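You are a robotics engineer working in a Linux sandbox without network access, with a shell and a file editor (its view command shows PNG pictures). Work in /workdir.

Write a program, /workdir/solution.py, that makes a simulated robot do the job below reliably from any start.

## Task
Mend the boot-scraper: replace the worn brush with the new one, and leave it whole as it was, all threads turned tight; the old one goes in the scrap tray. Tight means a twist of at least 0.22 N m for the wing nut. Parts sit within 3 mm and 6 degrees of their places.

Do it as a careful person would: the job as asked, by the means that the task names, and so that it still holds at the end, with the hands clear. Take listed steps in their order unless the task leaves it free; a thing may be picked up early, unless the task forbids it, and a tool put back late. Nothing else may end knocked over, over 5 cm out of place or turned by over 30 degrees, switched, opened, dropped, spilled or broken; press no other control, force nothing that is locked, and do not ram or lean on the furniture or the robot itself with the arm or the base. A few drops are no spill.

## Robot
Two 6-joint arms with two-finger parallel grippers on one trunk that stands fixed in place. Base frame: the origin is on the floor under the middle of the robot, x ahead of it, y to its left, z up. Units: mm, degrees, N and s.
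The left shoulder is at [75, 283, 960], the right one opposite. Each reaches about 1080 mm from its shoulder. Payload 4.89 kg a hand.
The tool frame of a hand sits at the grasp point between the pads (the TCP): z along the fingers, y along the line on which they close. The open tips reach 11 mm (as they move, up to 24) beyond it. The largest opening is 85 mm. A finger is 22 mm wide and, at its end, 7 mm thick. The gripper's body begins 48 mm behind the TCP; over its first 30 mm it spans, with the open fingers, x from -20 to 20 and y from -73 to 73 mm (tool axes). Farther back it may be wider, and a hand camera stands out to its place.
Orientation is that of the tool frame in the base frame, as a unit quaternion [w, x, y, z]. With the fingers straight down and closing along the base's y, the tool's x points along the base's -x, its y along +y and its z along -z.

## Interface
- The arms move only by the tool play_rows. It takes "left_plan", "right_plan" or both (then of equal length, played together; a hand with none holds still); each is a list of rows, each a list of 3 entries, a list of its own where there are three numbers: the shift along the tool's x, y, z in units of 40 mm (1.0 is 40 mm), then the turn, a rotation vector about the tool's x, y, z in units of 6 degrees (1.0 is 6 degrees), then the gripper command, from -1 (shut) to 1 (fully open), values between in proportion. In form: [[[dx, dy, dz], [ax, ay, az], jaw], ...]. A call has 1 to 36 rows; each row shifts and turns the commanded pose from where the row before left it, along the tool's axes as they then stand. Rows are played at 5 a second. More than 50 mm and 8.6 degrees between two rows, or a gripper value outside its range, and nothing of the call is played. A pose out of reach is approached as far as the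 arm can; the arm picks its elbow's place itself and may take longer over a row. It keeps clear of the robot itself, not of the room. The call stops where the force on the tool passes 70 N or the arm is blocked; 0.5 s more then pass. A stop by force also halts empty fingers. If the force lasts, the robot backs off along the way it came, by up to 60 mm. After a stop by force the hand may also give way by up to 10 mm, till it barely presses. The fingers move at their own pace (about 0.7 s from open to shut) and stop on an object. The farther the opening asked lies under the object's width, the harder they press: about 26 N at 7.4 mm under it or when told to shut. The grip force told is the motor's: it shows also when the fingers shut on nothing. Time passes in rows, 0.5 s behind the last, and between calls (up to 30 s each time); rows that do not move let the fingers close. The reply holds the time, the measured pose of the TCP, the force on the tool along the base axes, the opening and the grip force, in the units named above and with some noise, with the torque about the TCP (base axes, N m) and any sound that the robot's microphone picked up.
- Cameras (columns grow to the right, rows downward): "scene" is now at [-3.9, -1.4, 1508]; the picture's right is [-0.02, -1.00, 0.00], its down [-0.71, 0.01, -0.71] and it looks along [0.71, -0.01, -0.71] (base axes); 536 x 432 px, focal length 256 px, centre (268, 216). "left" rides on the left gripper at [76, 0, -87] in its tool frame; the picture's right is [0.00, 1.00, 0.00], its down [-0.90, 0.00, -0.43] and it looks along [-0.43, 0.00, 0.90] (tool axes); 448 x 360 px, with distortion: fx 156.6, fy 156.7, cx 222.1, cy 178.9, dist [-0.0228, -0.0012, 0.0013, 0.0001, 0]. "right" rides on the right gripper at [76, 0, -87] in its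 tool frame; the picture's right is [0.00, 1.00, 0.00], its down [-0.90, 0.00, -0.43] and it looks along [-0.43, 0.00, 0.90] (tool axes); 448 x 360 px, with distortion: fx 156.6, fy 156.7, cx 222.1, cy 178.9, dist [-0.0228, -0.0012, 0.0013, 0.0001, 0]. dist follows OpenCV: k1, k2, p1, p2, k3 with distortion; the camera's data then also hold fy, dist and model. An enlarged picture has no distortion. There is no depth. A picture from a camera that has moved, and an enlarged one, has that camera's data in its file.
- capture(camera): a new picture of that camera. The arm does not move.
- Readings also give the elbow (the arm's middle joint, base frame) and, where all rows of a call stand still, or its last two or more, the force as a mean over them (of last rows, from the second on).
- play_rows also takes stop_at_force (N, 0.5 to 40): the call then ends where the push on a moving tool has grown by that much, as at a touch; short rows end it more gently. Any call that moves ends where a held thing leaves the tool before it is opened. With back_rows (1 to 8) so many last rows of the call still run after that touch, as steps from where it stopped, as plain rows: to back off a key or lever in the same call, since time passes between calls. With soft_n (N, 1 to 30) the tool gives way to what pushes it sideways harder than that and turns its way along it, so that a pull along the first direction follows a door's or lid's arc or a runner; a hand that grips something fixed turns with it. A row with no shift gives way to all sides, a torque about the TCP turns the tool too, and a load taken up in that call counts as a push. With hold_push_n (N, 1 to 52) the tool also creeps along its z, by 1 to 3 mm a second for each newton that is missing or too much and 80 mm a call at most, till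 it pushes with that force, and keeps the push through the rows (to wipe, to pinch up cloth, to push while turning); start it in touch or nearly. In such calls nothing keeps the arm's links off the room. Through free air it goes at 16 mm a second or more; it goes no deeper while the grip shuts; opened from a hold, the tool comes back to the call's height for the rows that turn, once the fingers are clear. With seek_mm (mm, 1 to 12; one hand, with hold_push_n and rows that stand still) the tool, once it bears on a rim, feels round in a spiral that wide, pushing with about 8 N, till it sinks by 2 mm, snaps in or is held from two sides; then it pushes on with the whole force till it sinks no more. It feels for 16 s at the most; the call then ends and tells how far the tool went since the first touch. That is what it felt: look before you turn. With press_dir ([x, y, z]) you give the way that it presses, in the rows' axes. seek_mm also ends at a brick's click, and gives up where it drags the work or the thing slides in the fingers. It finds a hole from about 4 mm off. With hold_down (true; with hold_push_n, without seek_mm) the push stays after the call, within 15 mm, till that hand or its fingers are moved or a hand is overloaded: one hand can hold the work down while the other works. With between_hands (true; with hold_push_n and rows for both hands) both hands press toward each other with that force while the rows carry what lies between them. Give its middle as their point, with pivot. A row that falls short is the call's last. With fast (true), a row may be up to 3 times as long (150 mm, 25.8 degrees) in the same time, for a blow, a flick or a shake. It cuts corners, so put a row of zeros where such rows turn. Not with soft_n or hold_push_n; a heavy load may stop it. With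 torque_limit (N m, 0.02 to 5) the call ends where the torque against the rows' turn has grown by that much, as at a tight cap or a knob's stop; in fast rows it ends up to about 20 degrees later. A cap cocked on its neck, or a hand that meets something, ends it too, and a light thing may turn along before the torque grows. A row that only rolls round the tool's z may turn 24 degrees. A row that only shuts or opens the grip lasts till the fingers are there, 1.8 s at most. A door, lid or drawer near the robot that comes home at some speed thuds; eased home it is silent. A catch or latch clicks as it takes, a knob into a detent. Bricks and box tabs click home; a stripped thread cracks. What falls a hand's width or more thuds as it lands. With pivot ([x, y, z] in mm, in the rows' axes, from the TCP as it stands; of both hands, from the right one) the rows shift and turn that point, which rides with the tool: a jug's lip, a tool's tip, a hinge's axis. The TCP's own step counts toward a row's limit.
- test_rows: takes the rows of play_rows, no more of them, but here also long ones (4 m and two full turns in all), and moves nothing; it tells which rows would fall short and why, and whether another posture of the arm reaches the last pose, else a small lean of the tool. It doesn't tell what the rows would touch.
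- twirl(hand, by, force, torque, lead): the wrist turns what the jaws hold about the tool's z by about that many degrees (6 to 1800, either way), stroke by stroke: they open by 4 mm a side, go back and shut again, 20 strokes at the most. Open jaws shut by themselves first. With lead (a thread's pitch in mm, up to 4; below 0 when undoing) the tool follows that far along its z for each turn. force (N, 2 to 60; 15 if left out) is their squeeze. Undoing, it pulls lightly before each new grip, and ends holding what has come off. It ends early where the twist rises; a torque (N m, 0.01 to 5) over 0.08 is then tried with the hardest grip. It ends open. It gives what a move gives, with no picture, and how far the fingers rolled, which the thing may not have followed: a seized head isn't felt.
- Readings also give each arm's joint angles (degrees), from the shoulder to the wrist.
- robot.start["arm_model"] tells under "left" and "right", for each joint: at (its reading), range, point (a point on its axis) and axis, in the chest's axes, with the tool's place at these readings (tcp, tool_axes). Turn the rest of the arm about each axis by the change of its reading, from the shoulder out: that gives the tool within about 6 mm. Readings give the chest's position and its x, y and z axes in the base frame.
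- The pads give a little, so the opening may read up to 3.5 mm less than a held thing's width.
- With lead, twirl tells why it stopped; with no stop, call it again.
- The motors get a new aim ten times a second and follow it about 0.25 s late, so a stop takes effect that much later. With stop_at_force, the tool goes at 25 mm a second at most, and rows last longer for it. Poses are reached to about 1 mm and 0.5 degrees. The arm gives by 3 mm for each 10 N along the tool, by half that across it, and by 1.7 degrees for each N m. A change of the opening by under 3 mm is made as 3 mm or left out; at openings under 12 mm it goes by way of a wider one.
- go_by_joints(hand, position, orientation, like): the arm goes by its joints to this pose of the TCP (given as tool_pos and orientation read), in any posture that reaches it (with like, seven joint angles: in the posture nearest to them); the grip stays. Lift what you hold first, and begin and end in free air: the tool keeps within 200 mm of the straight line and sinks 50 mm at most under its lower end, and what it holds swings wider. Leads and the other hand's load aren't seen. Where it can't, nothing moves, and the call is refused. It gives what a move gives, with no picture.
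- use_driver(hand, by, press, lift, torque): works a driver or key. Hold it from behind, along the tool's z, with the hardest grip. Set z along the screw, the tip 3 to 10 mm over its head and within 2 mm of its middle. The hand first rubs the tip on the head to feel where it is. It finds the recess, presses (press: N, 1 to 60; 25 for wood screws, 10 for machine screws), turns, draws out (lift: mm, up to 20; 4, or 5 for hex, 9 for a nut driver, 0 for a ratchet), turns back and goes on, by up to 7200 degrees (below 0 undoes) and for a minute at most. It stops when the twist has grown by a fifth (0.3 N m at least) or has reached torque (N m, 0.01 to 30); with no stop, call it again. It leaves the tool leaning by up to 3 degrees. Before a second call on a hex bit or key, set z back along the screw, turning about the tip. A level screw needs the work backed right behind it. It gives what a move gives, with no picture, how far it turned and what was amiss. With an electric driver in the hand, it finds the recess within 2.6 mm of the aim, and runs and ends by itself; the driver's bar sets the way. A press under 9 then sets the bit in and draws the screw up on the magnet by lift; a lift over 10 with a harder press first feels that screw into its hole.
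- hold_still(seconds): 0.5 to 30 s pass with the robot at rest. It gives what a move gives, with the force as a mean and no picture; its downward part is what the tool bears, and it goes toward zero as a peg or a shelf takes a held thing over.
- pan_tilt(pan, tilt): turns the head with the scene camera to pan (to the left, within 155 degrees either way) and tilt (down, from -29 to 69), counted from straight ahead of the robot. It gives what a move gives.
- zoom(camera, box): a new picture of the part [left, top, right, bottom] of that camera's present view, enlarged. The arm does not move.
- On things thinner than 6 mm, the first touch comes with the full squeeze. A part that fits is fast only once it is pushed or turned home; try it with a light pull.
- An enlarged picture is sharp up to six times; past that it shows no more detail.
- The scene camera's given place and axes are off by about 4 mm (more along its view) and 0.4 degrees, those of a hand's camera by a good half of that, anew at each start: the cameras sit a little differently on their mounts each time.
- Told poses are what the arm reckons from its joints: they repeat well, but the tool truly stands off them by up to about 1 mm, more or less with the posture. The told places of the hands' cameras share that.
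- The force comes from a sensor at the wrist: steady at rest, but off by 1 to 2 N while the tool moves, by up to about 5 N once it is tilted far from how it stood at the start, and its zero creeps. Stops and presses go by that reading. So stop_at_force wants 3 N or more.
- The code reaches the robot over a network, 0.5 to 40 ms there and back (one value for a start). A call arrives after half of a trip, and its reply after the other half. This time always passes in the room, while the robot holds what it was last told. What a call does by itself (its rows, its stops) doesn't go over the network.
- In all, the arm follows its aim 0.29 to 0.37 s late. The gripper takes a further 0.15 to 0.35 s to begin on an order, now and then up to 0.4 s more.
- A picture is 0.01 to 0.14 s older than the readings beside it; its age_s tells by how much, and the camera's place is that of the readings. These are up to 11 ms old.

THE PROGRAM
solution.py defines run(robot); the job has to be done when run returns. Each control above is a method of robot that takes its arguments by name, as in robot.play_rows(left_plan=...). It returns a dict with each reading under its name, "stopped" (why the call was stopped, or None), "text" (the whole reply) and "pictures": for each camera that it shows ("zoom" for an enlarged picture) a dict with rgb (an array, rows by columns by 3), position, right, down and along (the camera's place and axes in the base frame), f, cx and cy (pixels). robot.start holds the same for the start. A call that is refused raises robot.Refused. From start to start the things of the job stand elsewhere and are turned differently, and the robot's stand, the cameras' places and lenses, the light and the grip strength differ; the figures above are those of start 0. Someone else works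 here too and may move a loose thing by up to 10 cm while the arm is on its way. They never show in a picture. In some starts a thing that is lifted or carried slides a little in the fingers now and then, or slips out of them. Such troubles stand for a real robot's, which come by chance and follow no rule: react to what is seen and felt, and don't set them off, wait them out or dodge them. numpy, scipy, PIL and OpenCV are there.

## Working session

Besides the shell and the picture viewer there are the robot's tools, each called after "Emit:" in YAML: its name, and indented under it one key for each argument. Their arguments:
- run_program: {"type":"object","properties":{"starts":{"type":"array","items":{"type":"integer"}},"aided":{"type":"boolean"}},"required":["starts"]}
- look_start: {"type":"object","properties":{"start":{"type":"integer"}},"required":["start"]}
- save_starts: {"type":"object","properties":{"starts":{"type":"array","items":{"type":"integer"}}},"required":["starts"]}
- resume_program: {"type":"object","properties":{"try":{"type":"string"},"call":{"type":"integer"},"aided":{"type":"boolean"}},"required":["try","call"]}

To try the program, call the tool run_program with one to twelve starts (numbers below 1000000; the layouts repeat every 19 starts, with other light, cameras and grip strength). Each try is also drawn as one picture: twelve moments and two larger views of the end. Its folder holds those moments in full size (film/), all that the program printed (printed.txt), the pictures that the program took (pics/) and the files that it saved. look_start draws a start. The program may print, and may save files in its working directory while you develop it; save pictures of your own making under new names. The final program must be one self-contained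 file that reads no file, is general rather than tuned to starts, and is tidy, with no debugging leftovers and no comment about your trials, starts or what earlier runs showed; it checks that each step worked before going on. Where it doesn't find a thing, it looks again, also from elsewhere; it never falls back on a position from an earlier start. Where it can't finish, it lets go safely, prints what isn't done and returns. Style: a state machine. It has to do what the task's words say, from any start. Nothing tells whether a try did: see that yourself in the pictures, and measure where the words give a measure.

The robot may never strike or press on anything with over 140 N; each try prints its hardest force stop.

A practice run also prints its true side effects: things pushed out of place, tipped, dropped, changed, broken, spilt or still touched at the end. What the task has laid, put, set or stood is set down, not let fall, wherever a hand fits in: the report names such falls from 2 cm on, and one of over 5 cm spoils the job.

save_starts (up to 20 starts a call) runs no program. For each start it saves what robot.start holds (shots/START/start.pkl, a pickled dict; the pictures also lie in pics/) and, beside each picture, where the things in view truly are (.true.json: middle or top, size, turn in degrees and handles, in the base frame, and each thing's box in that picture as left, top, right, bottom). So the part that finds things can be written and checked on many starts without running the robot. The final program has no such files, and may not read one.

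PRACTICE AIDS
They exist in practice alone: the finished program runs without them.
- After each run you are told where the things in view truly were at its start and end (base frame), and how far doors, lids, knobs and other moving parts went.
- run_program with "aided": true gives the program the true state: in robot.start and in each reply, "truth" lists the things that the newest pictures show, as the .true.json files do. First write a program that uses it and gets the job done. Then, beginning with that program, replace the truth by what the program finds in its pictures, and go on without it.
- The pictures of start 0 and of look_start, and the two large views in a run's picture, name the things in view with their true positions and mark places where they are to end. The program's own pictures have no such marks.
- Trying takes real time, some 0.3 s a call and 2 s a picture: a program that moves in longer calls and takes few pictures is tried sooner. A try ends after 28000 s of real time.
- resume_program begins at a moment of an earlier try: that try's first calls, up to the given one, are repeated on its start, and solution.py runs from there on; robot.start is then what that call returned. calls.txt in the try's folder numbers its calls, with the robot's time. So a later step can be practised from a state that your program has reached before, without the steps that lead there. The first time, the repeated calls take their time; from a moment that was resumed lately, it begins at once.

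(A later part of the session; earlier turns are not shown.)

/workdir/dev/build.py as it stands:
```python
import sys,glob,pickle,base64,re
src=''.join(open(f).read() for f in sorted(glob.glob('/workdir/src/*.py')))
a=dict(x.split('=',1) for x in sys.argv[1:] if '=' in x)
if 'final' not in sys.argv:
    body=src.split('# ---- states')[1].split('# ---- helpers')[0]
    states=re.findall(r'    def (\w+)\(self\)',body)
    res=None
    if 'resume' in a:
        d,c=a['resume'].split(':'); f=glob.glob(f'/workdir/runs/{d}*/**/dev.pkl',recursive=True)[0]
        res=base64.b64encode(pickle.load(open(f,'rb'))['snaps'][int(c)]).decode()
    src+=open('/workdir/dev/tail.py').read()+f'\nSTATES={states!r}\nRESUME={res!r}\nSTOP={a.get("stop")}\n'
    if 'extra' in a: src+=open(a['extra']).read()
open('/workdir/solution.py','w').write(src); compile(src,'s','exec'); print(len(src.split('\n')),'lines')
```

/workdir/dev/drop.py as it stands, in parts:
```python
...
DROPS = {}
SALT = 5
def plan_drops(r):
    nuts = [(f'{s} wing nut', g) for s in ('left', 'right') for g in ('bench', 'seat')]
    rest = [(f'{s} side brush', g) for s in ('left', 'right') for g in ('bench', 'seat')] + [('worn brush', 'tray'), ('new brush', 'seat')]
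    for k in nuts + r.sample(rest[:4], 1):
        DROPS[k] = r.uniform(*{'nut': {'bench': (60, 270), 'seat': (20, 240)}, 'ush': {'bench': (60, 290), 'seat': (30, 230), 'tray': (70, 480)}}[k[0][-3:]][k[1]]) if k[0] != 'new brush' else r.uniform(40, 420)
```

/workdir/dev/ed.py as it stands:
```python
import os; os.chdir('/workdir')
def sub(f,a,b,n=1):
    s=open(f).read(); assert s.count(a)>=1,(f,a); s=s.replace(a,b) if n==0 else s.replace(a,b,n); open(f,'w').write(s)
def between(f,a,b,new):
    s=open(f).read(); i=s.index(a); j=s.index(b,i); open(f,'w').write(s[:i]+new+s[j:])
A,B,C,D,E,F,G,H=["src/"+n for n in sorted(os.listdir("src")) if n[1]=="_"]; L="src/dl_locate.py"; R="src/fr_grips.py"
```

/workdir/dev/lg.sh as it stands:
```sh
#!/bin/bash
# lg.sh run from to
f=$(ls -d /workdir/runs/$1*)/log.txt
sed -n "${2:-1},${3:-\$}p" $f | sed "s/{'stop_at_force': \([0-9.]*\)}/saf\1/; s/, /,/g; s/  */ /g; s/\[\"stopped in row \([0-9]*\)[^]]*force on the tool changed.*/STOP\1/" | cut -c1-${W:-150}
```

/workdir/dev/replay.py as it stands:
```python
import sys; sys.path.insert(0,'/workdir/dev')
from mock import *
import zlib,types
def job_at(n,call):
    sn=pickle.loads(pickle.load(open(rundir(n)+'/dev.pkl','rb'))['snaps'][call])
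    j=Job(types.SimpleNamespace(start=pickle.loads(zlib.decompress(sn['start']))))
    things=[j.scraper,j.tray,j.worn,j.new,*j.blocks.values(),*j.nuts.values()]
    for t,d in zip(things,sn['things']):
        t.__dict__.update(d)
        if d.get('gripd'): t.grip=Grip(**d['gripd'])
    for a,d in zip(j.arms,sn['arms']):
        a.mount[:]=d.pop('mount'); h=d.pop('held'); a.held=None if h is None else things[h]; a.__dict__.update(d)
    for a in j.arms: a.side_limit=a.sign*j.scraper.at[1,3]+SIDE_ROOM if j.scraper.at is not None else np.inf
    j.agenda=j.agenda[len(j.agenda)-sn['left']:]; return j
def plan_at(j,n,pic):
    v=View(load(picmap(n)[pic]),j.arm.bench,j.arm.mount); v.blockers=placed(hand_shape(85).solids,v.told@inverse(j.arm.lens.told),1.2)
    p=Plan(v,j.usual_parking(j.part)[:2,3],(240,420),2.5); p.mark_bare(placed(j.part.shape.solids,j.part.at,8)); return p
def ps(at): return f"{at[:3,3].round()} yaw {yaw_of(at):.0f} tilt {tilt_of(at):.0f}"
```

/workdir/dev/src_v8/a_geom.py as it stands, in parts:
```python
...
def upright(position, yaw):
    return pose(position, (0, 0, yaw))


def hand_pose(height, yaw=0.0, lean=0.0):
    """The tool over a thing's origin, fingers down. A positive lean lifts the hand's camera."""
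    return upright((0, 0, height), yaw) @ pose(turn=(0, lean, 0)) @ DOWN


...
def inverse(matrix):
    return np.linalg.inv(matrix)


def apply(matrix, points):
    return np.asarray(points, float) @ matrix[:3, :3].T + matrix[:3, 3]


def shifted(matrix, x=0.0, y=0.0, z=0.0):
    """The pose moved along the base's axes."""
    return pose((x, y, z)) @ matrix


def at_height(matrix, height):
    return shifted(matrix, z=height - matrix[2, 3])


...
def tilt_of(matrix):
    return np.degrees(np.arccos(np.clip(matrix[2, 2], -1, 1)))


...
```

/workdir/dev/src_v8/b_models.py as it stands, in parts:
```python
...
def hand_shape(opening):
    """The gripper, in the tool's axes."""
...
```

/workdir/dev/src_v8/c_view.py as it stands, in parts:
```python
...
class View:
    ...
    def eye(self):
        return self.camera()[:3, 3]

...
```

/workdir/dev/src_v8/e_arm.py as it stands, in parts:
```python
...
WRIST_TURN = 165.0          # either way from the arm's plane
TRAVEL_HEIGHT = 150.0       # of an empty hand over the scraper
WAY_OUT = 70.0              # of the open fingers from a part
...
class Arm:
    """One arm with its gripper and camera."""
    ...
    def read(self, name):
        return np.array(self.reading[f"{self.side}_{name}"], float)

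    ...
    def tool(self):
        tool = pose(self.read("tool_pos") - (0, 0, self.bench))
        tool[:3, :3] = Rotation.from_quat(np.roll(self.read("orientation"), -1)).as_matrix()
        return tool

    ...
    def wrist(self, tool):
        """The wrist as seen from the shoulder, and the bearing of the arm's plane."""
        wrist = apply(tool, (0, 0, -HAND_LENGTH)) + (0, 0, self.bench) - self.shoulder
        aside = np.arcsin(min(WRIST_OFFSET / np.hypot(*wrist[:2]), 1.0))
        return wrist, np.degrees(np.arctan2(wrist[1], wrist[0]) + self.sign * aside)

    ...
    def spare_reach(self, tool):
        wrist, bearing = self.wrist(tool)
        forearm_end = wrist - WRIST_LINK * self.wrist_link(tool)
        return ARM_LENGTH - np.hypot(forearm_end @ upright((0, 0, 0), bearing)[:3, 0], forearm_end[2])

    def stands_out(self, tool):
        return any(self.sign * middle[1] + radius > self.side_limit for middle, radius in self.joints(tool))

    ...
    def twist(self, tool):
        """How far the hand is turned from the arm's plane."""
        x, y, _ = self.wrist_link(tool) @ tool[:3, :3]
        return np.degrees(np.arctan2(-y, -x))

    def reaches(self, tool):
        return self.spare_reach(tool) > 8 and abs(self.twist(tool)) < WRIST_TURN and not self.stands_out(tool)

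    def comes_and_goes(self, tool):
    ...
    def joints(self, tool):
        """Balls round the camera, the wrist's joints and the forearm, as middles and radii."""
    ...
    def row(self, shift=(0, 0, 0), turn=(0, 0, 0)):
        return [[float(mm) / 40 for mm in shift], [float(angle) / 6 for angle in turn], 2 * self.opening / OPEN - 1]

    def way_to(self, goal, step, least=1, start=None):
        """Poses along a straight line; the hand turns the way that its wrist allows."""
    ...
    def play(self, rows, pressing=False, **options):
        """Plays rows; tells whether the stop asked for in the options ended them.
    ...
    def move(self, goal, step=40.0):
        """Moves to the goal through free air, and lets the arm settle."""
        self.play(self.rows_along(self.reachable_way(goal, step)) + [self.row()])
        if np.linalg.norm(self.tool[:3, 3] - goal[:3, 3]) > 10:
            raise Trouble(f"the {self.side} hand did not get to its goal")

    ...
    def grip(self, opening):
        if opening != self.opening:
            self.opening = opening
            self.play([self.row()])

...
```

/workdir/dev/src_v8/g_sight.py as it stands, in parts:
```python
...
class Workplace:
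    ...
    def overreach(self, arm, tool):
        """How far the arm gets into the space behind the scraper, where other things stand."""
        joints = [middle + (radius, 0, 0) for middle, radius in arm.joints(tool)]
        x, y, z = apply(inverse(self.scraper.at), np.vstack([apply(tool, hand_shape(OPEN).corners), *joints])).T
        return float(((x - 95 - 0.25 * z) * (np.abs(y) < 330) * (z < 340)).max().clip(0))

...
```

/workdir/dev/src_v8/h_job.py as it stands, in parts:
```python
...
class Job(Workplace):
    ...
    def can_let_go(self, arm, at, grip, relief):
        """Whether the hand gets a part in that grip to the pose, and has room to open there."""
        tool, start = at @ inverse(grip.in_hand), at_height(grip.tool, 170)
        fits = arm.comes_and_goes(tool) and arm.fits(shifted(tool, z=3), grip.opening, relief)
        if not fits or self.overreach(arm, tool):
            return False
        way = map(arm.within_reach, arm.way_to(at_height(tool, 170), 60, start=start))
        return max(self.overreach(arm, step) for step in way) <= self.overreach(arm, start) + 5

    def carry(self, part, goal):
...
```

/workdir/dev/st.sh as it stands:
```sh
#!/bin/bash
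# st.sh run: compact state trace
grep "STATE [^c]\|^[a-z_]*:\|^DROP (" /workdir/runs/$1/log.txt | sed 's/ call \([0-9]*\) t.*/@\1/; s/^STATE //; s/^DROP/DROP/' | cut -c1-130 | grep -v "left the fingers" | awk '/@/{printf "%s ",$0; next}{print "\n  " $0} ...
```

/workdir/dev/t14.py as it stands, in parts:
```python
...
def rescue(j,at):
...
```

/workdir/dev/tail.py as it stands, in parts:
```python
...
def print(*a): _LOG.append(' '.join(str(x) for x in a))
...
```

Emit:
resume_program:
  try: "028_start59"
  call: 575

```text
start 59: the program ran to its end; ended at 1050 s after 2 calls; force stops 0; side effects: none; picture: runs/029_start59/film.png
truly, at the start (base frame, mm): new brush middle [755.0, -522.0, 761.0], turned -99.0 degrees; side brush middle [735.0, -7.0, 805.0], turned -90.0 degrees; side brush middle [735.0, -193.0, 805.0], turned 90.0 degrees; wing nut middle [735.0, 5.0, 851.0], turned -90.0 degrees; wing nut middle [735.0, -205.0, 851.0], turned -90.0 degrees; worn brush middle [735.0, -100.0, 773.0], turned -90.0 degrees; boots scrap top [755.0, 200.0, 744.0], turned 0.0 degrees; scrap tray middle [755.0, 200.0, 755.0], turned 0.0 degrees; boot-scraper base middle [722.0, -100.0, 793.0], turned -90.0 degrees
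truly, at the end (base frame, mm): new brush middle [735.0, -101.0, 773.0], turned -90.0 degrees; side brush middle [735.0, -7.0, 805.0], turned -90.0 degrees; side brush middle [735.0, -194.0, 805.0], turned 90.0 degrees; wing nut middle [652.0, 106.0, 751.0], turned 110.0 degrees; wing nut middle [670.0, -305.0, 751.0], turned 6.0 degrees; worn brush middle [756.0, 204.0, 765.0], turned -180.0 degrees; boots scrap top [755.0, 200.0, 744.0], turned 0.0 degrees; scrap tray middle [755.0, 200.0, 755.0], turned 0.0 degrees; boot-scraper base middle [722.0, -100.0, 793.0], turned -90.0 degrees
clock: 1050.2
left_tool_pos: [638.5, 94.7, 794.8]
left_orientation: [-0.183, 0.792, 0.291, 0.504]
left_ft_force: [0.2, 0.1, 0.9]
left_ft_torque: [-0.08, 0.09, 0.03]
left_grip_width: 51.7
left_gripper_force: 0.0
left_joint angles: [36.2, 54.7, 0.0, 99.5, 181.0, 151.6, -119.7]
left_elbow: [336.0, 208.9, 1204.8]
right_tool_pos: [481.5, -522.2, 1079.0]
right_orientation: [0.0, -0.004, 1.0, 0.0]
right_ft_force: [0.4, 0.8, -1.2]
right_ft_torque: [-0.14, 0.01, -0.02]
right_grip_width: 70.3
right_gripper_force: 0.1
right_joint angles: [-31.6, -10.2, 0.0, 108.6, 98.4, 90.0, -32.1]
right_elbow: [0.1, -375.0, 1378.0]
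left joints allow a turn about the tool's z of: [50.0, -290.0]
chest position: [-0.1, 0.2, 959.8]
chest axes: [[1.0, 0.0, 0.0], [0.0, 1.0, 0.0], [0.0, 0.0, 1.0]]
head pan, tilt: [-14.8, 47.3]
every row is in reach
```

```bash
cd /workdir && cat > solution.py <<'EOF'
def show(r):
    print(r["left_tool_pos"], r["left_joint angles"], r["left_grip_width"], r["stopped"])
    print([l for l in r["text"].split("\n") if not l.startswith(("left_", "right_", "chest", "head", "clock"))])
def run(robot):
    show(robot.play_rows(left_plan=[[[0, 0, 0], [0, 0, 0], 1.0]]))
    show(robot.play_rows(left_plan=[[[0, 0, 0], [0, 0, 0], 1.0]]))
EOF
```

```text
(no output)
```

Emit:
resume_program:
  try: "028_start59"
  call: 575

```text
start 59: the program ran to its end; ended at 1056 s after 2 calls; force stops 1, the hardest at 305 N; side effects: boots base was pushed out of place; boots nut0 is still touched; pressed on mending bench with the arm or base; picture: runs/030_start59/film.png
truly, at the start (base frame, mm): new brush middle [755.0, -522.0, 761.0], turned -99.0 degrees; side brush middle [735.0, -7.0, 805.0], turned -90.0 degrees; side brush middle [735.0, -193.0, 805.0], turned 90.0 degrees; wing nut middle [735.0, 5.0, 851.0], turned -90.0 degrees; wing nut middle [735.0, -205.0, 851.0], turned -90.0 degrees; worn brush middle [735.0, -100.0, 773.0], turned -90.0 degrees; boots scrap top [755.0, 200.0, 744.0], turned 0.0 degrees; scrap tray middle [755.0, 200.0, 755.0], turned 0.0 degrees; boot-scraper base middle [722.0, -100.0, 793.0], turned -90.0 degrees
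truly, at the end (base frame, mm): new brush middle [819.0, -130.0, 773.0], turned -126.0 degrees; side brush middle [876.0, -55.0, 805.0], turned -129.0 degrees; side brush middle [764.0, -205.0, 805.0], turned 55.0 degrees; wing nut middle [793.0, 82.0, 747.0], turned -73.0 degrees; wing nut middle [670.0, -305.0, 751.0], turned 6.0 degrees; worn brush middle [756.0, 206.0, 765.0], turned 180.0 degrees; boots scrap top [754.0, 202.0, 744.0], turned -1.0 degrees; scrap tray middle [754.0, 202.0, 755.0], turned -1.0 degrees; boot-scraper base middle [810.0, -122.0, 793.0], turned -126.0 degrees; leaflet middle [1093.0, -186.0, 873.0], turned -72.0 degrees
[703.6, 100.1, 766.8] [33.8, 65.2, 0.0, 81.9, 163.5, 161.1, -95.2] 60.0 stopped in row 1 (left hand): the force on the tool passed its limit at 305 N (the readings are from after the stop); the commanded pose is now the measured one
["left joints allow a turn about the tool's z of: [0.0, 0.0]", 'stops so far: 1, the hardest at 305 N', 'stopped in row 1 (left hand): the force on the tool passed its limit at 305 N (the readings are from after the stop); the commanded pose is now the measured one']
[913.9, 125.8, 844.8] [25.7, 94.0, 0.1, 13.6, 143.9, 172.0, -56.1] 72.6 stopped in row 1 (left hand): the arm was blocked (forearm on something outside); the commanded pose is now the measured one
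["left joints allow a turn about the tool's z of: [0.0, 0.0]", 'the left forearm leant on something, up to 519 N', 'hardest press of base, trunk or arm so far: 193 N', 'stops so far: 2, the hardest at 305 N', 'stopped in row 1 (left hand): the arm was blocked (forearm on something outside); the commanded pose is now the measured one']
```

```bash
cd /workdir && cat > solution.py <<'EOF'
def show(tag, r):
    print(tag, r["clock"], r["left_tool_pos"], r["left_joint angles"], r["left_grip_width"], r["left_ft_force"], r["stopped"])
    return r["stopped"]
def run(robot):
    jaw = 2 * 52 / 85 - 1
    for k in range(3):
        if show("still", robot.play_rows(left_plan=[[[0, 0, 0], [0, 0, 0], jaw]] * 10)): return
    for w in (56, 60, 64, 68, 72, 76, 80, 85):
        if show(w, robot.play_rows(left_plan=[[[0, 0, 0], [0, 0, 0], 2 * w / 85 - 1]])): return
EOF
cat > /tmp/c.py <<'EOF'
import sys,re; sys.path.insert(0,'/workdir/dev')
from replay import *
out=[]
for d in sorted(glob.glob('runs/02[1-8]_start*')):
    n=os.path.basename(d)
    if not os.path.exists(d+'/dev.pkl'): continue
    for c in re.findall(r'STATE set_right call (\d+)',open(d+'/log.txt').read()):
        j=job_at(n,int(c)); p=j.part; a=p.arm
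        if p.parking is None: continue
        for tag,t in (('take',p.grip.tool),('set',p.parking@inverse(p.in_hand))):
            s=np.degrees(np.arcsin(a.sign*t[:3,2]@upright((0,0,0),a.wrist(t)[1])[:3,1])); out.append((round(s),n,c,p.name,tag,round(tilt_of(t@DOWN)),round(a.twist(t))))
out.sort(); print(len(out)); [print(o) for o in out[:8]+out[-22:]]
EOF
OMP_NUM_THREADS=1 python3 /tmp/c.py
```

```text
216
(-62, '028_start52', '475', 'right side brush', 'set', 63, -106)
(-60, '021_start17', '281', 'right wing nut', 'set', 65, -125)
(-60, '021_start20', '286', 'right side brush', 'set', 60, 98)
(-60, '023_start31', '632', 'left side brush', 'set', 60, 98)
(-59, '023_start28', '634', 'new brush', 'set', 60, -15)
(-58, '022_start27', '300', 'right side brush', 'set', 60, -70)
(-57, '023_start28', '447', 'left side brush', 'set', 61, 59)
(-56, '022_start27', '596', 'new brush', 'set', 60, -148)
(28, '026_start60', '832', 'right wing nut', 'take', 42, -37)
(28, '028_start57', '253', 'right wing nut', 'take', 30, -66)
(29, '021_start18', '543', 'left side brush', 'take', 30, 102)
(29, '021_start18', '683', 'left wing nut', 'set', 55, -157)
(29, '023_start33', '534', 'right side brush', 'take', 54, 165)
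(29, '027_start55', '162', 'left wing nut', 'set', 30, -95)
(30, '027_start55', '192', 'left wing nut', 'take', 30, 91)
(31, '022_start27', '950', 'right wing nut', 'take', 42, -43)
(31, '023_start31', '246', 'right side brush', 'set', 42, -42)
(33, '026_start53', '180', 'left wing nut', 'set', 60, -158)
(33, '027_start55', '192', 'left wing nut', 'set', 60, -158)
(42, '023_start28', '412', 'left side brush', 'take', 42, -98)
(44, '028_start58', '537', 'left wing nut', 'take', 60, -145)
(46, '023_start28', '280', 'right side brush', 'take', 54, 131)
(46, '028_start49', '633', 'left wing nut', 'set', 64, -149)
(47, '028_start49', '495', 'right side brush', 'take', 54, 52)
(50, '026_start62', '472', 'left side brush', 'set', 60, 137)
(57, '021_start18', '543', 'left side brush', 'set', 60, -61)
(57, '028_start57', '553', 'left wing nut', 'take', 60, -61)
(61, '028_start59', '566', 'left wing nut', 'set', 65, -120)
(64, '022_start27', '669', 'new brush', 'set', 65, -12)
(64, '028_start47', '501', 'left wing nut', 'set', 64, -84)
```

Emit:
resume_program:
  try: "028_start59"
  call: 575

```text
start 59: the program ran to its end; ended at 1071 s after 11 calls; force stops 1, the hardest at 320 N; side effects: boots base was pushed out of place; pressed on mending bench with the arm or base; picture: runs/031_start59/film.png
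truly, at the start (base frame, mm): new brush middle [755.0, -522.0, 761.0], turned -99.0 degrees; side brush middle [735.0, -7.0, 805.0], turned -90.0 degrees; side brush middle [735.0, -193.0, 805.0], turned 90.0 degrees; wing nut middle [735.0, 5.0, 851.0], turned -90.0 degrees; wing nut middle [735.0, -205.0, 851.0], turned -90.0 degrees; worn brush middle [735.0, -100.0, 773.0], turned -90.0 degrees; boots scrap top [755.0, 200.0, 744.0], turned 0.0 degrees; scrap tray middle [755.0, 200.0, 755.0], turned 0.0 degrees; boot-scraper base middle [722.0, -100.0, 793.0], turned -90.0 degrees
truly, at the end (base frame, mm): new brush middle [776.0, -101.0, 773.0], turned -102.0 degrees; side brush middle [795.0, -10.0, 805.0], turned -103.0 degrees; side brush middle [756.0, -192.0, 805.0], turned 78.0 degrees; wing nut middle [652.0, 106.0, 751.0], turned 110.0 degrees; wing nut middle [670.0, -305.0, 751.0], turned 6.0 degrees; worn brush middle [756.0, 204.0, 765.0], turned -180.0 degrees; boots scrap top [755.0, 200.0, 744.0], turned 0.0 degrees; scrap tray middle [755.0, 200.0, 755.0], turned 0.0 degrees; boot-scraper base middle [764.0, -97.0, 793.0], turned -102.0 degrees; leaflet middle [1085.0, -187.0, 873.0], turned -70.0 degrees
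still 1052.9 [638.5, 94.7, 794.7] [36.2, 54.8, 0.0, 99.4, 181.0, 151.6, -119.6] 51.7 [0.4, 0.5, 1.1] None
still 1055.7 [638.5, 94.7, 794.7] [36.2, 54.8, 0.0, 99.4, 181.0, 151.6, -119.6] 51.7 [0.2, 0.4, 0.9] None
still 1058.4 [638.5, 94.7, 794.7] [36.2, 54.8, 0.0, 99.4, 181.0, 151.6, -119.6] 51.7 [0.4, 0.4, 0.8] None
56 1059.5 [638.4, 94.8, 794.7] [36.1, 54.9, 0.0, 99.6, 182.2, 151.3, -120.7] 55.5 [0.2, 0.5, 1.2] None
60 1060.8 [638.4, 94.8, 794.8] [36.1, 54.8, 0.0, 99.6, 182.2, 151.3, -120.7] 59.7 [0.1, 0.4, 0.7] None
64 1062.5 [638.4, 94.8, 794.8] [36.1, 54.9, 0.0, 99.6, 182.2, 151.3, -120.7] 63.5 [0.0, 0.5, 0.9] None
68 1063.6 [638.4, 94.8, 794.8] [36.1, 54.9, 0.0, 99.6, 182.2, 151.3, -120.7] 67.6 [0.2, 0.7, 1.3] None
72 1064.7 [638.4, 94.8, 794.8] [36.1, 54.9, 0.0, 99.6, 182.2, 151.3, -120.7] 73.0 [0.1, 0.7, 1.0] None
76 1066.3 [638.4, 94.8, 794.8] [36.1, 54.9, 0.0, 99.6, 182.2, 151.3, -120.7] 76.8 [-0.1, 0.6, 1.0] None
80 1067.9 [638.4, 94.8, 794.8] [36.1, 54.9, 0.0, 99.6, 182.2, 151.3, -120.7] 80.9 [-0.1, 0.6, 1.2] None
85 1070.8 [717.0, 55.2, 799.7] [36.4, 65.1, 0.0, 77.5, 167.1, 161.7, -91.2] 66.9 [97.1, 2.4, -97.6] stopped in row 1 (left hand): the force on the tool passed its limit at 320 N (the readings are from after the stop); the commanded pose is now the measured one
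```

```bash
cd /workdir && cat > /tmp/c.py <<'EOF'
import sys,re; sys.path.insert(0,'/workdir/dev')
from replay import *
def clear(a,t,op):
    J=a.joints(t); f0,f1=J[4][0],J[7][0]
    def d(P,A,B):
        u=np.clip((P-A)@(B-A)/((B-A)@(B-A)),0,1); return np.linalg.norm(P-A-u[:,None]*(B-A),axis=1).min()
    P=apply(t,hand_shape(op).points); C=apply(t,[CAMERA_MIDDLE])
    return round(d(P,f0,f1)),round(d(C,f0,f1)-CAMERA_RADIUS)
out=[]
for d in sorted(glob.glob('runs/02[1-8]_start*')):
    n=os.path.basename(d)
    if not os.path.exists(d+'/dev.pkl'): continue
    for c in re.findall(r'STATE set_right call (\d+)',open(d+'/log.txt').read()):
        j=job_at(n,int(c)); p=j.part; a=p.arm
        if p.parking is None: continue
        for tag,t in (('take',p.grip.tool),('set',p.parking@inverse(p.in_hand))):
            s=np.degrees(np.arcsin(a.sign*t[:3,2]@upright((0,0,0),a.wrist(t)[1])[:3,1])); h=clear(a,t,85); out.append((min(h),h,clear(a,t,52)[0],round(s),n,c,p.name,tag,round(tilt_of(t@DOWN)),round(a.twist(t))))
out.sort(); print(len(out)); [print(o) for o in out[:24]]; print(np.percentile([o[0] for o in out],[10,25,50]))
for yaw in (0,90,160,-160): print(yaw,clear(a,shifted(hand_pose(100,yaw),750,a.sign*200),85))
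EOF
OMP_NUM_THREADS=1 python3 /tmp/c.py
```

```text
216
(36, (75, 36), 75, 57, '021_start18', '543', 'left side brush', 'set', 60, -61)
(36, (76, 36), 76, 57, '028_start57', '553', 'left wing nut', 'take', 60, -61)
(43, (98, 43), 99, 47, '028_start49', '495', 'right side brush', 'take', 54, 52)
(47, (58, 47), 58, 64, '022_start27', '669', 'new brush', 'set', 65, -12)
(57, (57, 61), 57, 64, '028_start47', '501', 'left wing nut', 'set', 64, -84)
(71, (71, 105), 71, 61, '028_start59', '566', 'left wing nut', 'set', 65, -120)
(85, (135, 85), 135, 26, '023_start32', '377', 'left side brush', 'take', 30, -56)
(89, (89, 92), 89, 42, '023_start28', '412', 'left side brush', 'take', 42, -98)
(90, (90, 145), 90, 46, '028_start49', '633', 'left wing nut', 'set', 64, -149)
(95, (95, 125), 95, 46, '023_start28', '280', 'right side brush', 'take', 54, 131)
(95, (95, 142), 95, 44, '028_start58', '537', 'left wing nut', 'take', 60, -145)
(95, (136, 95), 136, 22, '021_start17', '477', 'new brush', 'take', 24, 67)
(96, (96, 176), 96, 50, '026_start62', '472', 'left side brush', 'set', 60, 137)
(96, (129, 96), 129, 23, '028_start54', '472', 'right side brush', 'take', 24, 73)
(96, (139, 96), 139, 21, '022_start23', '402', 'new brush', 'take', 24, 65)
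(100, (141, 100), 141, 18, '022_start23', '503', 'right side brush', 'take', 30, 34)
(104, (110, 104), 110, 29, '027_start55', '162', 'left wing nut', 'set', 30, -95)
(105, (138, 105), 138, 19, '022_start26', '251', 'right side brush', 'take', 27, 73)
(109, (109, 168), 109, 33, '026_start53', '180', 'left wing nut', 'set', 60, -158)
(109, (109, 168), 109, 33, '027_start55', '192', 'left wing nut', 'set', 60, -158)
(110, (110, 195), 110, 30, '027_start55', '192', 'left wing nut', 'take', 30, 91)
(114, (114, 179), 114, 29, '023_start33', '534', 'right side brush', 'take', 54, 165)
(115, (115, 201), 115, 29, '021_start18', '543', 'left side brush', 'take', 30, 102)
(116, (116, 181), 116, 28, '028_start57', '253', 'right wing nut', 'take', 30, -66)
[114.5 139.  163. ]
0 (164, 171)
90 (167, 242)
160 (164, 237)
-160 (171, 208)
```

```bash
cd /workdir && cat src/a_geom.py src/b_models.py src/c_view.py src/e_arm.py > /tmp/lib.py && cp /tmp/lib.py solution.py && cat >> solution.py <<'EOF'
def mk(robot):
    a = Arm.__new__(Arm); a.robot, a.side, a.sign, a.reading, a.lead, a.opening, a.bench, a.held, a.side_limit = robot, "left", 1, robot.start, np.eye(4), 52.0, 740.0, None, np.inf
    a.shoulder = np.array([60., 420, 960]); return a
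def show(tag, a):
    r = a.reading; print(tag, r["clock"], r["left_tool_pos"], r["left_joint angles"], r["left_grip_width"], r["left_ft_force"], r["stopped"],
       [l[:200] for l in r["text"].split("\n") if not l.startswith(("left_", "right_", "chest", "head", "clock"))])
def run(robot):
    a = mk(robot)
    try:
        a.move(shifted(a.tool, z=250)); show("up", a)
        a.grip(85.0); show("open", a)
        a.play([a.row()] * 10); show("still", a)
    except Trouble as t: show("trouble", a)
EOF
```

```text
(no output)
```

Emit:
resume_program:
  try: "028_start59"
  call: 575

```text
start 59: the program ran to its end; ended at 1056 s after 2 calls; force stops 1, the hardest at 364 N; side effects: none; picture: runs/032_start59/film.png
truly, at the start (base frame, mm): new brush middle [755.0, -522.0, 761.0], turned -99.0 degrees; side brush middle [735.0, -7.0, 805.0], turned -90.0 degrees; side brush middle [735.0, -193.0, 805.0], turned 90.0 degrees; wing nut middle [735.0, 5.0, 851.0], turned -90.0 degrees; wing nut middle [735.0, -205.0, 851.0], turned -90.0 degrees; worn brush middle [735.0, -100.0, 773.0], turned -90.0 degrees; boots scrap top [755.0, 200.0, 744.0], turned 0.0 degrees; scrap tray middle [755.0, 200.0, 755.0], turned 0.0 degrees; boot-scraper base middle [722.0, -100.0, 793.0], turned -90.0 degrees
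truly, at the end (base frame, mm): new brush middle [735.0, -101.0, 773.0], turned -90.0 degrees; side brush middle [735.0, -7.0, 805.0], turned -90.0 degrees; side brush middle [735.0, -194.0, 805.0], turned 90.0 degrees; wing nut middle [652.0, 106.0, 751.0], turned 110.0 degrees; wing nut middle [670.0, -305.0, 751.0], turned 6.0 degrees; worn brush middle [756.0, 204.0, 765.0], turned -180.0 degrees; boots scrap top [755.0, 200.0, 744.0], turned 0.0 degrees; scrap tray middle [755.0, 200.0, 755.0], turned 0.0 degrees; boot-scraper base middle [722.0, -100.0, 793.0], turned -90.0 degrees
up 1052.5 [637.8, 94.6, 1044.5] [36.2, 28.3, 0.0, 98.0, 153.0, 151.6, -119.6] 51.7 [-0.1, 0.4, 0.9] None ["left joints allow a turn about the tool's z of: [0.0, 0.0]"]
trouble 1056.1 [706.4, 106.4, 927.9] [33.9, 47.7, 0.0, 82.7, 129.2, 165.2, -84.9] 65.7 [113.4, 0.6, -130.4] stopped in row 1 (left hand): the force on the tool passed its limit at 364 N (the readings are from after the stop); the commanded pose is now the measured one ["left joints allow a turn about the tool's z of: [80.0, -110.0]", 'stops so far: 1, the hardest at 364 N', 'stopped in row 1 (left hand): the force on the tool passed its limit at 364 N (the readings are from after the stop); the commanded pose is now the measured one']
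```

```bash
cd /workdir && python3 - <<'EOF'
import sys; sys.path.insert(0,'dev')
from ed import *
sub(E,'''    def reaches(self, tool):
        return self.spare_reach(tool) > 8 and abs(self.twist(tool)) < WRIST_TURN and not self.stands_out(tool)
''','''    def folded(self, tool):
        """Whether the fingers point so far to the forearm's side that, opened, they come near it."""
        across = upright((0, 0, 0), self.wrist(tool)[1])[:3, 1]
        return self.sign * tool[:3, 2] @ across > np.sin(np.radians(MOST_FOLD))

    def reaches(self, tool):
        within = self.spare_reach(tool) > 8 and abs(self.twist(tool)) < WRIST_TURN
        return within and not self.stands_out(tool) and not self.folded(tool)
''')
sub(E,'''TRAVEL_HEIGHT = 150.0 ''','''MOST_FOLD = 36.0            # of the fingers out of that plane, toward the forearm
TRAVEL_HEIGHT = 150.0 ''')
sub(H,'''        way = map(arm.within_reach, arm.way_to(at_height(tool, 170), 60, start=start))
        return max(self.overreach(arm, step) for step in way) <= self.overreach(arm, start) + 5
''','''        way, most = arm.way_to(at_height(tool, 170), 60, start=start), self.overreach(arm, start) + 5
        return not any(arm.folded(step) or self.overreach(arm, step) > most for step in map(arm.within_reach, way))
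''')
EOF
dev/st.sh 028_start46 | tail -5 | cut -c1-300; L=$(grep -n "^DROP ('left side" runs/028_start46/log.txt | head -1 | cut -d: -f1); W=170 dev/lg.sh 028_start46 $((L-14)) $((L+4)); grep -h "^DROP (.*side" runs/02*/log.txt | cut -c1-100 | wc -l; cat dev/t14.py dev/t22.py | head -80
```

```text
  DROP ('right wing nut', 'bench') at [ 719.82 -254.89   40.39] yaw 0.0 tilt 0.2
S@229 pick_up@245 lay_down@256 pick_up@273 lay_down@285 pick_up@298 lay_down@318 pick_up@331 put pick_up@368 put pick_up@403 put_on@414 
  DROP ('left side brush', 'seat') at [785.15 129.32 115.06] yaw -89.8 tilt 0.3
S@423 give_up@448 

 #410 t694.9 l n2 p[784.4,151.0,867.8] y-89.8 l0.3 F[1.4,-0.5,-0.4] T[0.09,0.19,-0.01] w85.3 
 #411 t696.3 l n1 p[784.3,151.0,867.8] y-89.8 l0.3 F[1.2,-1.0,-0.4] T[0.16,0.16,-0.01] w70.3 
 #412 t697.5 l n3 p[783.8,150.1,838.9] y-89.8 l0.3 F[0.7,0.1,0.0] T[0.0,0.1,-0.01] w70.3 
 #413 t699.9 l n9 saf10.0 p[784.1,150.2,797.8] y-89.8 l0.3 F[1.1,-0.1,-0.2] T[0.01,0.14,0.0] w70.3 
 #414 t701.9 l n1 p[784.0,150.2,797.9] y-89.8 l0.3 F[0.2,-0.1,0.1] T[0.02,0.05,0.0] w54.0 
STATE choose call 414 t701.9 left side brush>seat cpu 36
STATE put_on call 414 t701.9 left side brush>seat cpu 36
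 #415 t704.5 l n4 saf7.0 p[784.3,150.4,848.2] y-89.8 l0.3 F[1.5,0.0,-1.8] T[0.01,0.22,-0.01] w54.0 
FIT pic416 block q0.79 [784.21 151.05 50.45] yaw -89.8 tilt 0.1 
 #417 t705.5 l n1 saf4.53 p[785.3,141.9,848.1] y-89.8 l0.3 F[1.0,0.1,-1.6] T[-0.01,0.14,0.01] w54.0 
 #418 t708.7 l n5 saf7.0 p[785.0,142.2,912.3] y-89.8 l0.3 F[0.9,-0.5,-2.0] T[0.08,0.12,-0.01] w54.0 
FIT pic419 block q0.72 [785.25 143.02 114.66] yaw -89.8 tilt 0.3 
 #420 t710.0 l n1 saf4.53 p[784.9,128.5,912.6] y-89.8 l0.3 F[0.9,-0.1,-1.8] T[0.03,0.12,0.0] w54.0 
 #421 t711.2 l n1 p[784.9,128.5,912.7] y-89.8 l0.3 F[0.8,0.2,-0.9] T[-0.03,0.12,0.0] w76.9 ['heard: thud']
DROP ('left side brush','seat') at [785.15 129.32 115.06] yaw -89.8 tilt 0.3
put_on: the left side brush left the fingers
STATE recover call 421 t711.2 left side brush>seat cpu 36
 #422 t712.4 l n1 p[784.9,128.5,912.6] y-89.8 l0.3 F[0.8,0.0,-0.7] T[0.0,0.1,0.0] w85.3 ['heard: thud,thud']
 #423 t713.2 l n1 saf15.0 p[784.9,128.5,912.6] y-89.8 l0.3 F[0.9,0.0,-0.6] T[0.0,0.13,0.0] w85.3 
53
import sys; sys.path.insert(0,'/workdir/dev')
from mock import *
TR=pickle.load(open('/workdir/dev/true018.pkl','rb'))
def setup(n,name):
    j=job_of(n)
    while j.part.name!=name:
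        p=j.part
        if j.goal=='bench': p.at=j.parking_for(p,fake_plan(j,p),None)
        if j.goal=='tray': p.at=at_height(j.tray.at,4)
        p.where=j.goal; j.agenda.pop(0)
    return j
def settle(p,at):
    up=min((np.array(u,float) for u,_ in p.kind.rests),key=lambda u:-(at[:3,:3]@u)[2]); ax,an=tipping(at[:3,:3]@up,UP); c=apply(at,p.shape.centre)
    at=pose(c,ax*an)@pose(-c)@at; return shifted(at,z=-apply(at,p.shape.corners)[:,2].min())
def rescue(j,at):
    p=j.part; arm=p.arm; p.at=at; p.where='astray'; out=[]; o=j.scraper.at[:3,3]
    for k in range(5):
        t=time.process_time()
        if j.grip_for(p,p.at) is not None: return out+['OK']
        grips=makeshift_grips(p,j.relief(p),lambda tool:j.overreach(arm,tool)); plan=fake_plan(j,p); t1=time.process_time()
        if not grips:
            tool,sh=way_to_draw(p,j.relief(p),o[0]-60)
            if tool is None: return out+['NO GRIP']
            out.append('draw%s'%sh[:2].round()); p.at=settle(p,shifted(p.at,*sh)); continue
        for i,g in enumerate(grips[:8]):
            at=j.parking_for(p,plan,g) if j.goal!='tray' else j.place_in_tray(p,g)
            if at is not None: break
        else: return out+['NO PLACE']
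        out.append('[n%d i%d w%d c%d lean %d>%d tilt %d at %s ov%d %.0f+%.0fs]'%(len(grips),i,g.width,g.cost,tilt_of(g.tool@DOWN),tilt_of(at@inverse(g.in_hand)@DOWN),tilt_of(at),(at[:2,3]-o[:2]).astype(int),j.overreach(arm,g.tool),t1-t,time.process_time()-t1))
        if j.goal=='tray': p.at=at; return out+['TRAY' if j.in_tray(p) else 'NOT IN']
        p.at=settle(p,at)
    return out+['LOOP']
def one(k):
    n=int(k[0].split('start')[1]); j=setup(n,k[1]); at=TR[k]
    return ' '.join(map(str,(n,k[1],'tilt %d'%tilt_of(at),(at[:3,3]-j.scraper.at[:3,3]).astype(int),*rescue(j,at))))
if __name__=='__main__':
  import multiprocessing as mp
  with mp.Pool(2) as p:
    for l in p.imap(one,list(TR)): print(l,flush=True)
  j=setup(3,'new brush'); print(rescue(j,j.new.at))
import sys; sys.path.insert(0,'/workdir/dev')
from t14 import *
def two(k):
    n,name,roll,x,y,yaw=k; j=setup(n,name); p=j.part
    at=j.scraper.at@upright((x,y,0),yaw)@pose(turn=(roll,0,0)); at=shifted(at,z=-apply(at,p.shape.corners)[:,2].min())
    if j.relief(p).clearance(apply(at,p.shape.points)).min()<-1: return f'{k} overlaps'
    return f"{k} X{j.scraper.at[:2,3].round()} "+' '.join(rescue(j,at))
if __name__=='__main__':
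  import multiprocessing as mp
  cases=[(n,name,roll,x,y,yaw) for n in (0,3,7,11,12) for name,roll,x,y,yaw in (('worn brush',180,92,15,90),('worn brush',180,127,108,66),('worn brush',90,111,40,80),('worn brush',180,-130,60,80),('new brush',180,-10,-330,50),('new brush',180,151,-165,70),('new brush',90,110,-100,90))]
  with mp.Pool(2) as p:
    for l in p.imap(two,cases): print(l,flush=True)
```

```bash
cd /workdir && export OMP_NUM_THREADS=1; cat > dev/t34.py <<'EOF'
"""offline rescue of all recorded astray poses"""
import sys,re; sys.path.insert(0,'/workdir/dev')
from replay import *
from t14 import rescue
import t14,mock,common,replay
def one(k):
    n,c,fold=k
    for m in (t14,mock,common,replay): m.MOST_FOLD=fold
    j=job_at(n,c); p=j.part; a=ps(inverse(j.scraper.at)@p.at)
    try: r=rescue(j,p.at)
    except Exception as e: r=[repr(e)]
    return k,p.name,a,r
if __name__=='__main__':
    import multiprocessing as mp
    ks=[(os.path.basename(d),int(c)) for d in sorted(glob.glob('runs/02[3-8]_start*')) if os.path.exists(d+'/dev.pkl') for c in re.findall(r'STATE take_anyhow call (\d+)',open(d+'/log.txt').read())]
    ks=[k for k in ks if k[0]!='028_start59' or k[1]<570]
    with mp.Pool(2) as p: R={f:p.map(one,[(*k,f) for k in ks],4) for f in (36,90)}
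    for f,r in R.items(): print(f,len(r),sum(x[3][-1] in('OK','TRAY') for x in r),np.mean([len(x[3])-1 for x in r]))
    for a,b in zip(R[36],R[90]):
        if a[3][-1] not in('OK','TRAY') or len(a[3])>len(b[3])+1: print(a[0][:2],a[1],a[2],len(a[3]),a[3][-1],'| was',len(b[3]),b[3][-1])
EOF
time timeout 570 python3 dev/t34.py
```

```text
36 89 82 1.6741573033707866
90 89 82 1.7078651685393258
('023_start30', 355) worn brush [122.  62.  42.] yaw -27 tilt 180 6 LOOP | was 6 LOOP
('023_start30', 382) worn brush [122.  39.  42.] yaw -15 tilt 180 6 LOOP | was 6 LOOP
('023_start30', 409) worn brush [123.  15.  42.] yaw -25 tilt 180 6 LOOP | was 6 LOOP
('023_start30', 436) worn brush [124.  -8.  42.] yaw -65 tilt 180 6 LOOP | was 6 LOOP
('023_start30', 463) worn brush [124. -28.  42.] yaw -85 tilt 180 6 LOOP | was 6 LOOP
('023_start30', 490) worn brush [131. -10.  42.] yaw -56 tilt 180 6 LOOP | was 6 LOOP
('023_start30', 517) worn brush [127.  12.  42.] yaw -33 tilt 180 6 LOOP | was 6 LOOP
real	7m29.254s
user	14m13.679s
sys	0m33.407s
```

```bash
cd /workdir && sed -i 's/^SALT = 5/SALT = 6/; s/for k in nuts + r.sample(rest\[:4\], 1):/for k in r.sample(nuts, 2) + r.sample(rest[:4], 2) + r.sample(rest[4:], 1):/' dev/drop.py && rm -rf dev/src_v8 && cp -r src dev/src_v8 && python3 dev/build.py extra=dev/drop.py
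```

```text
2288 lines
```

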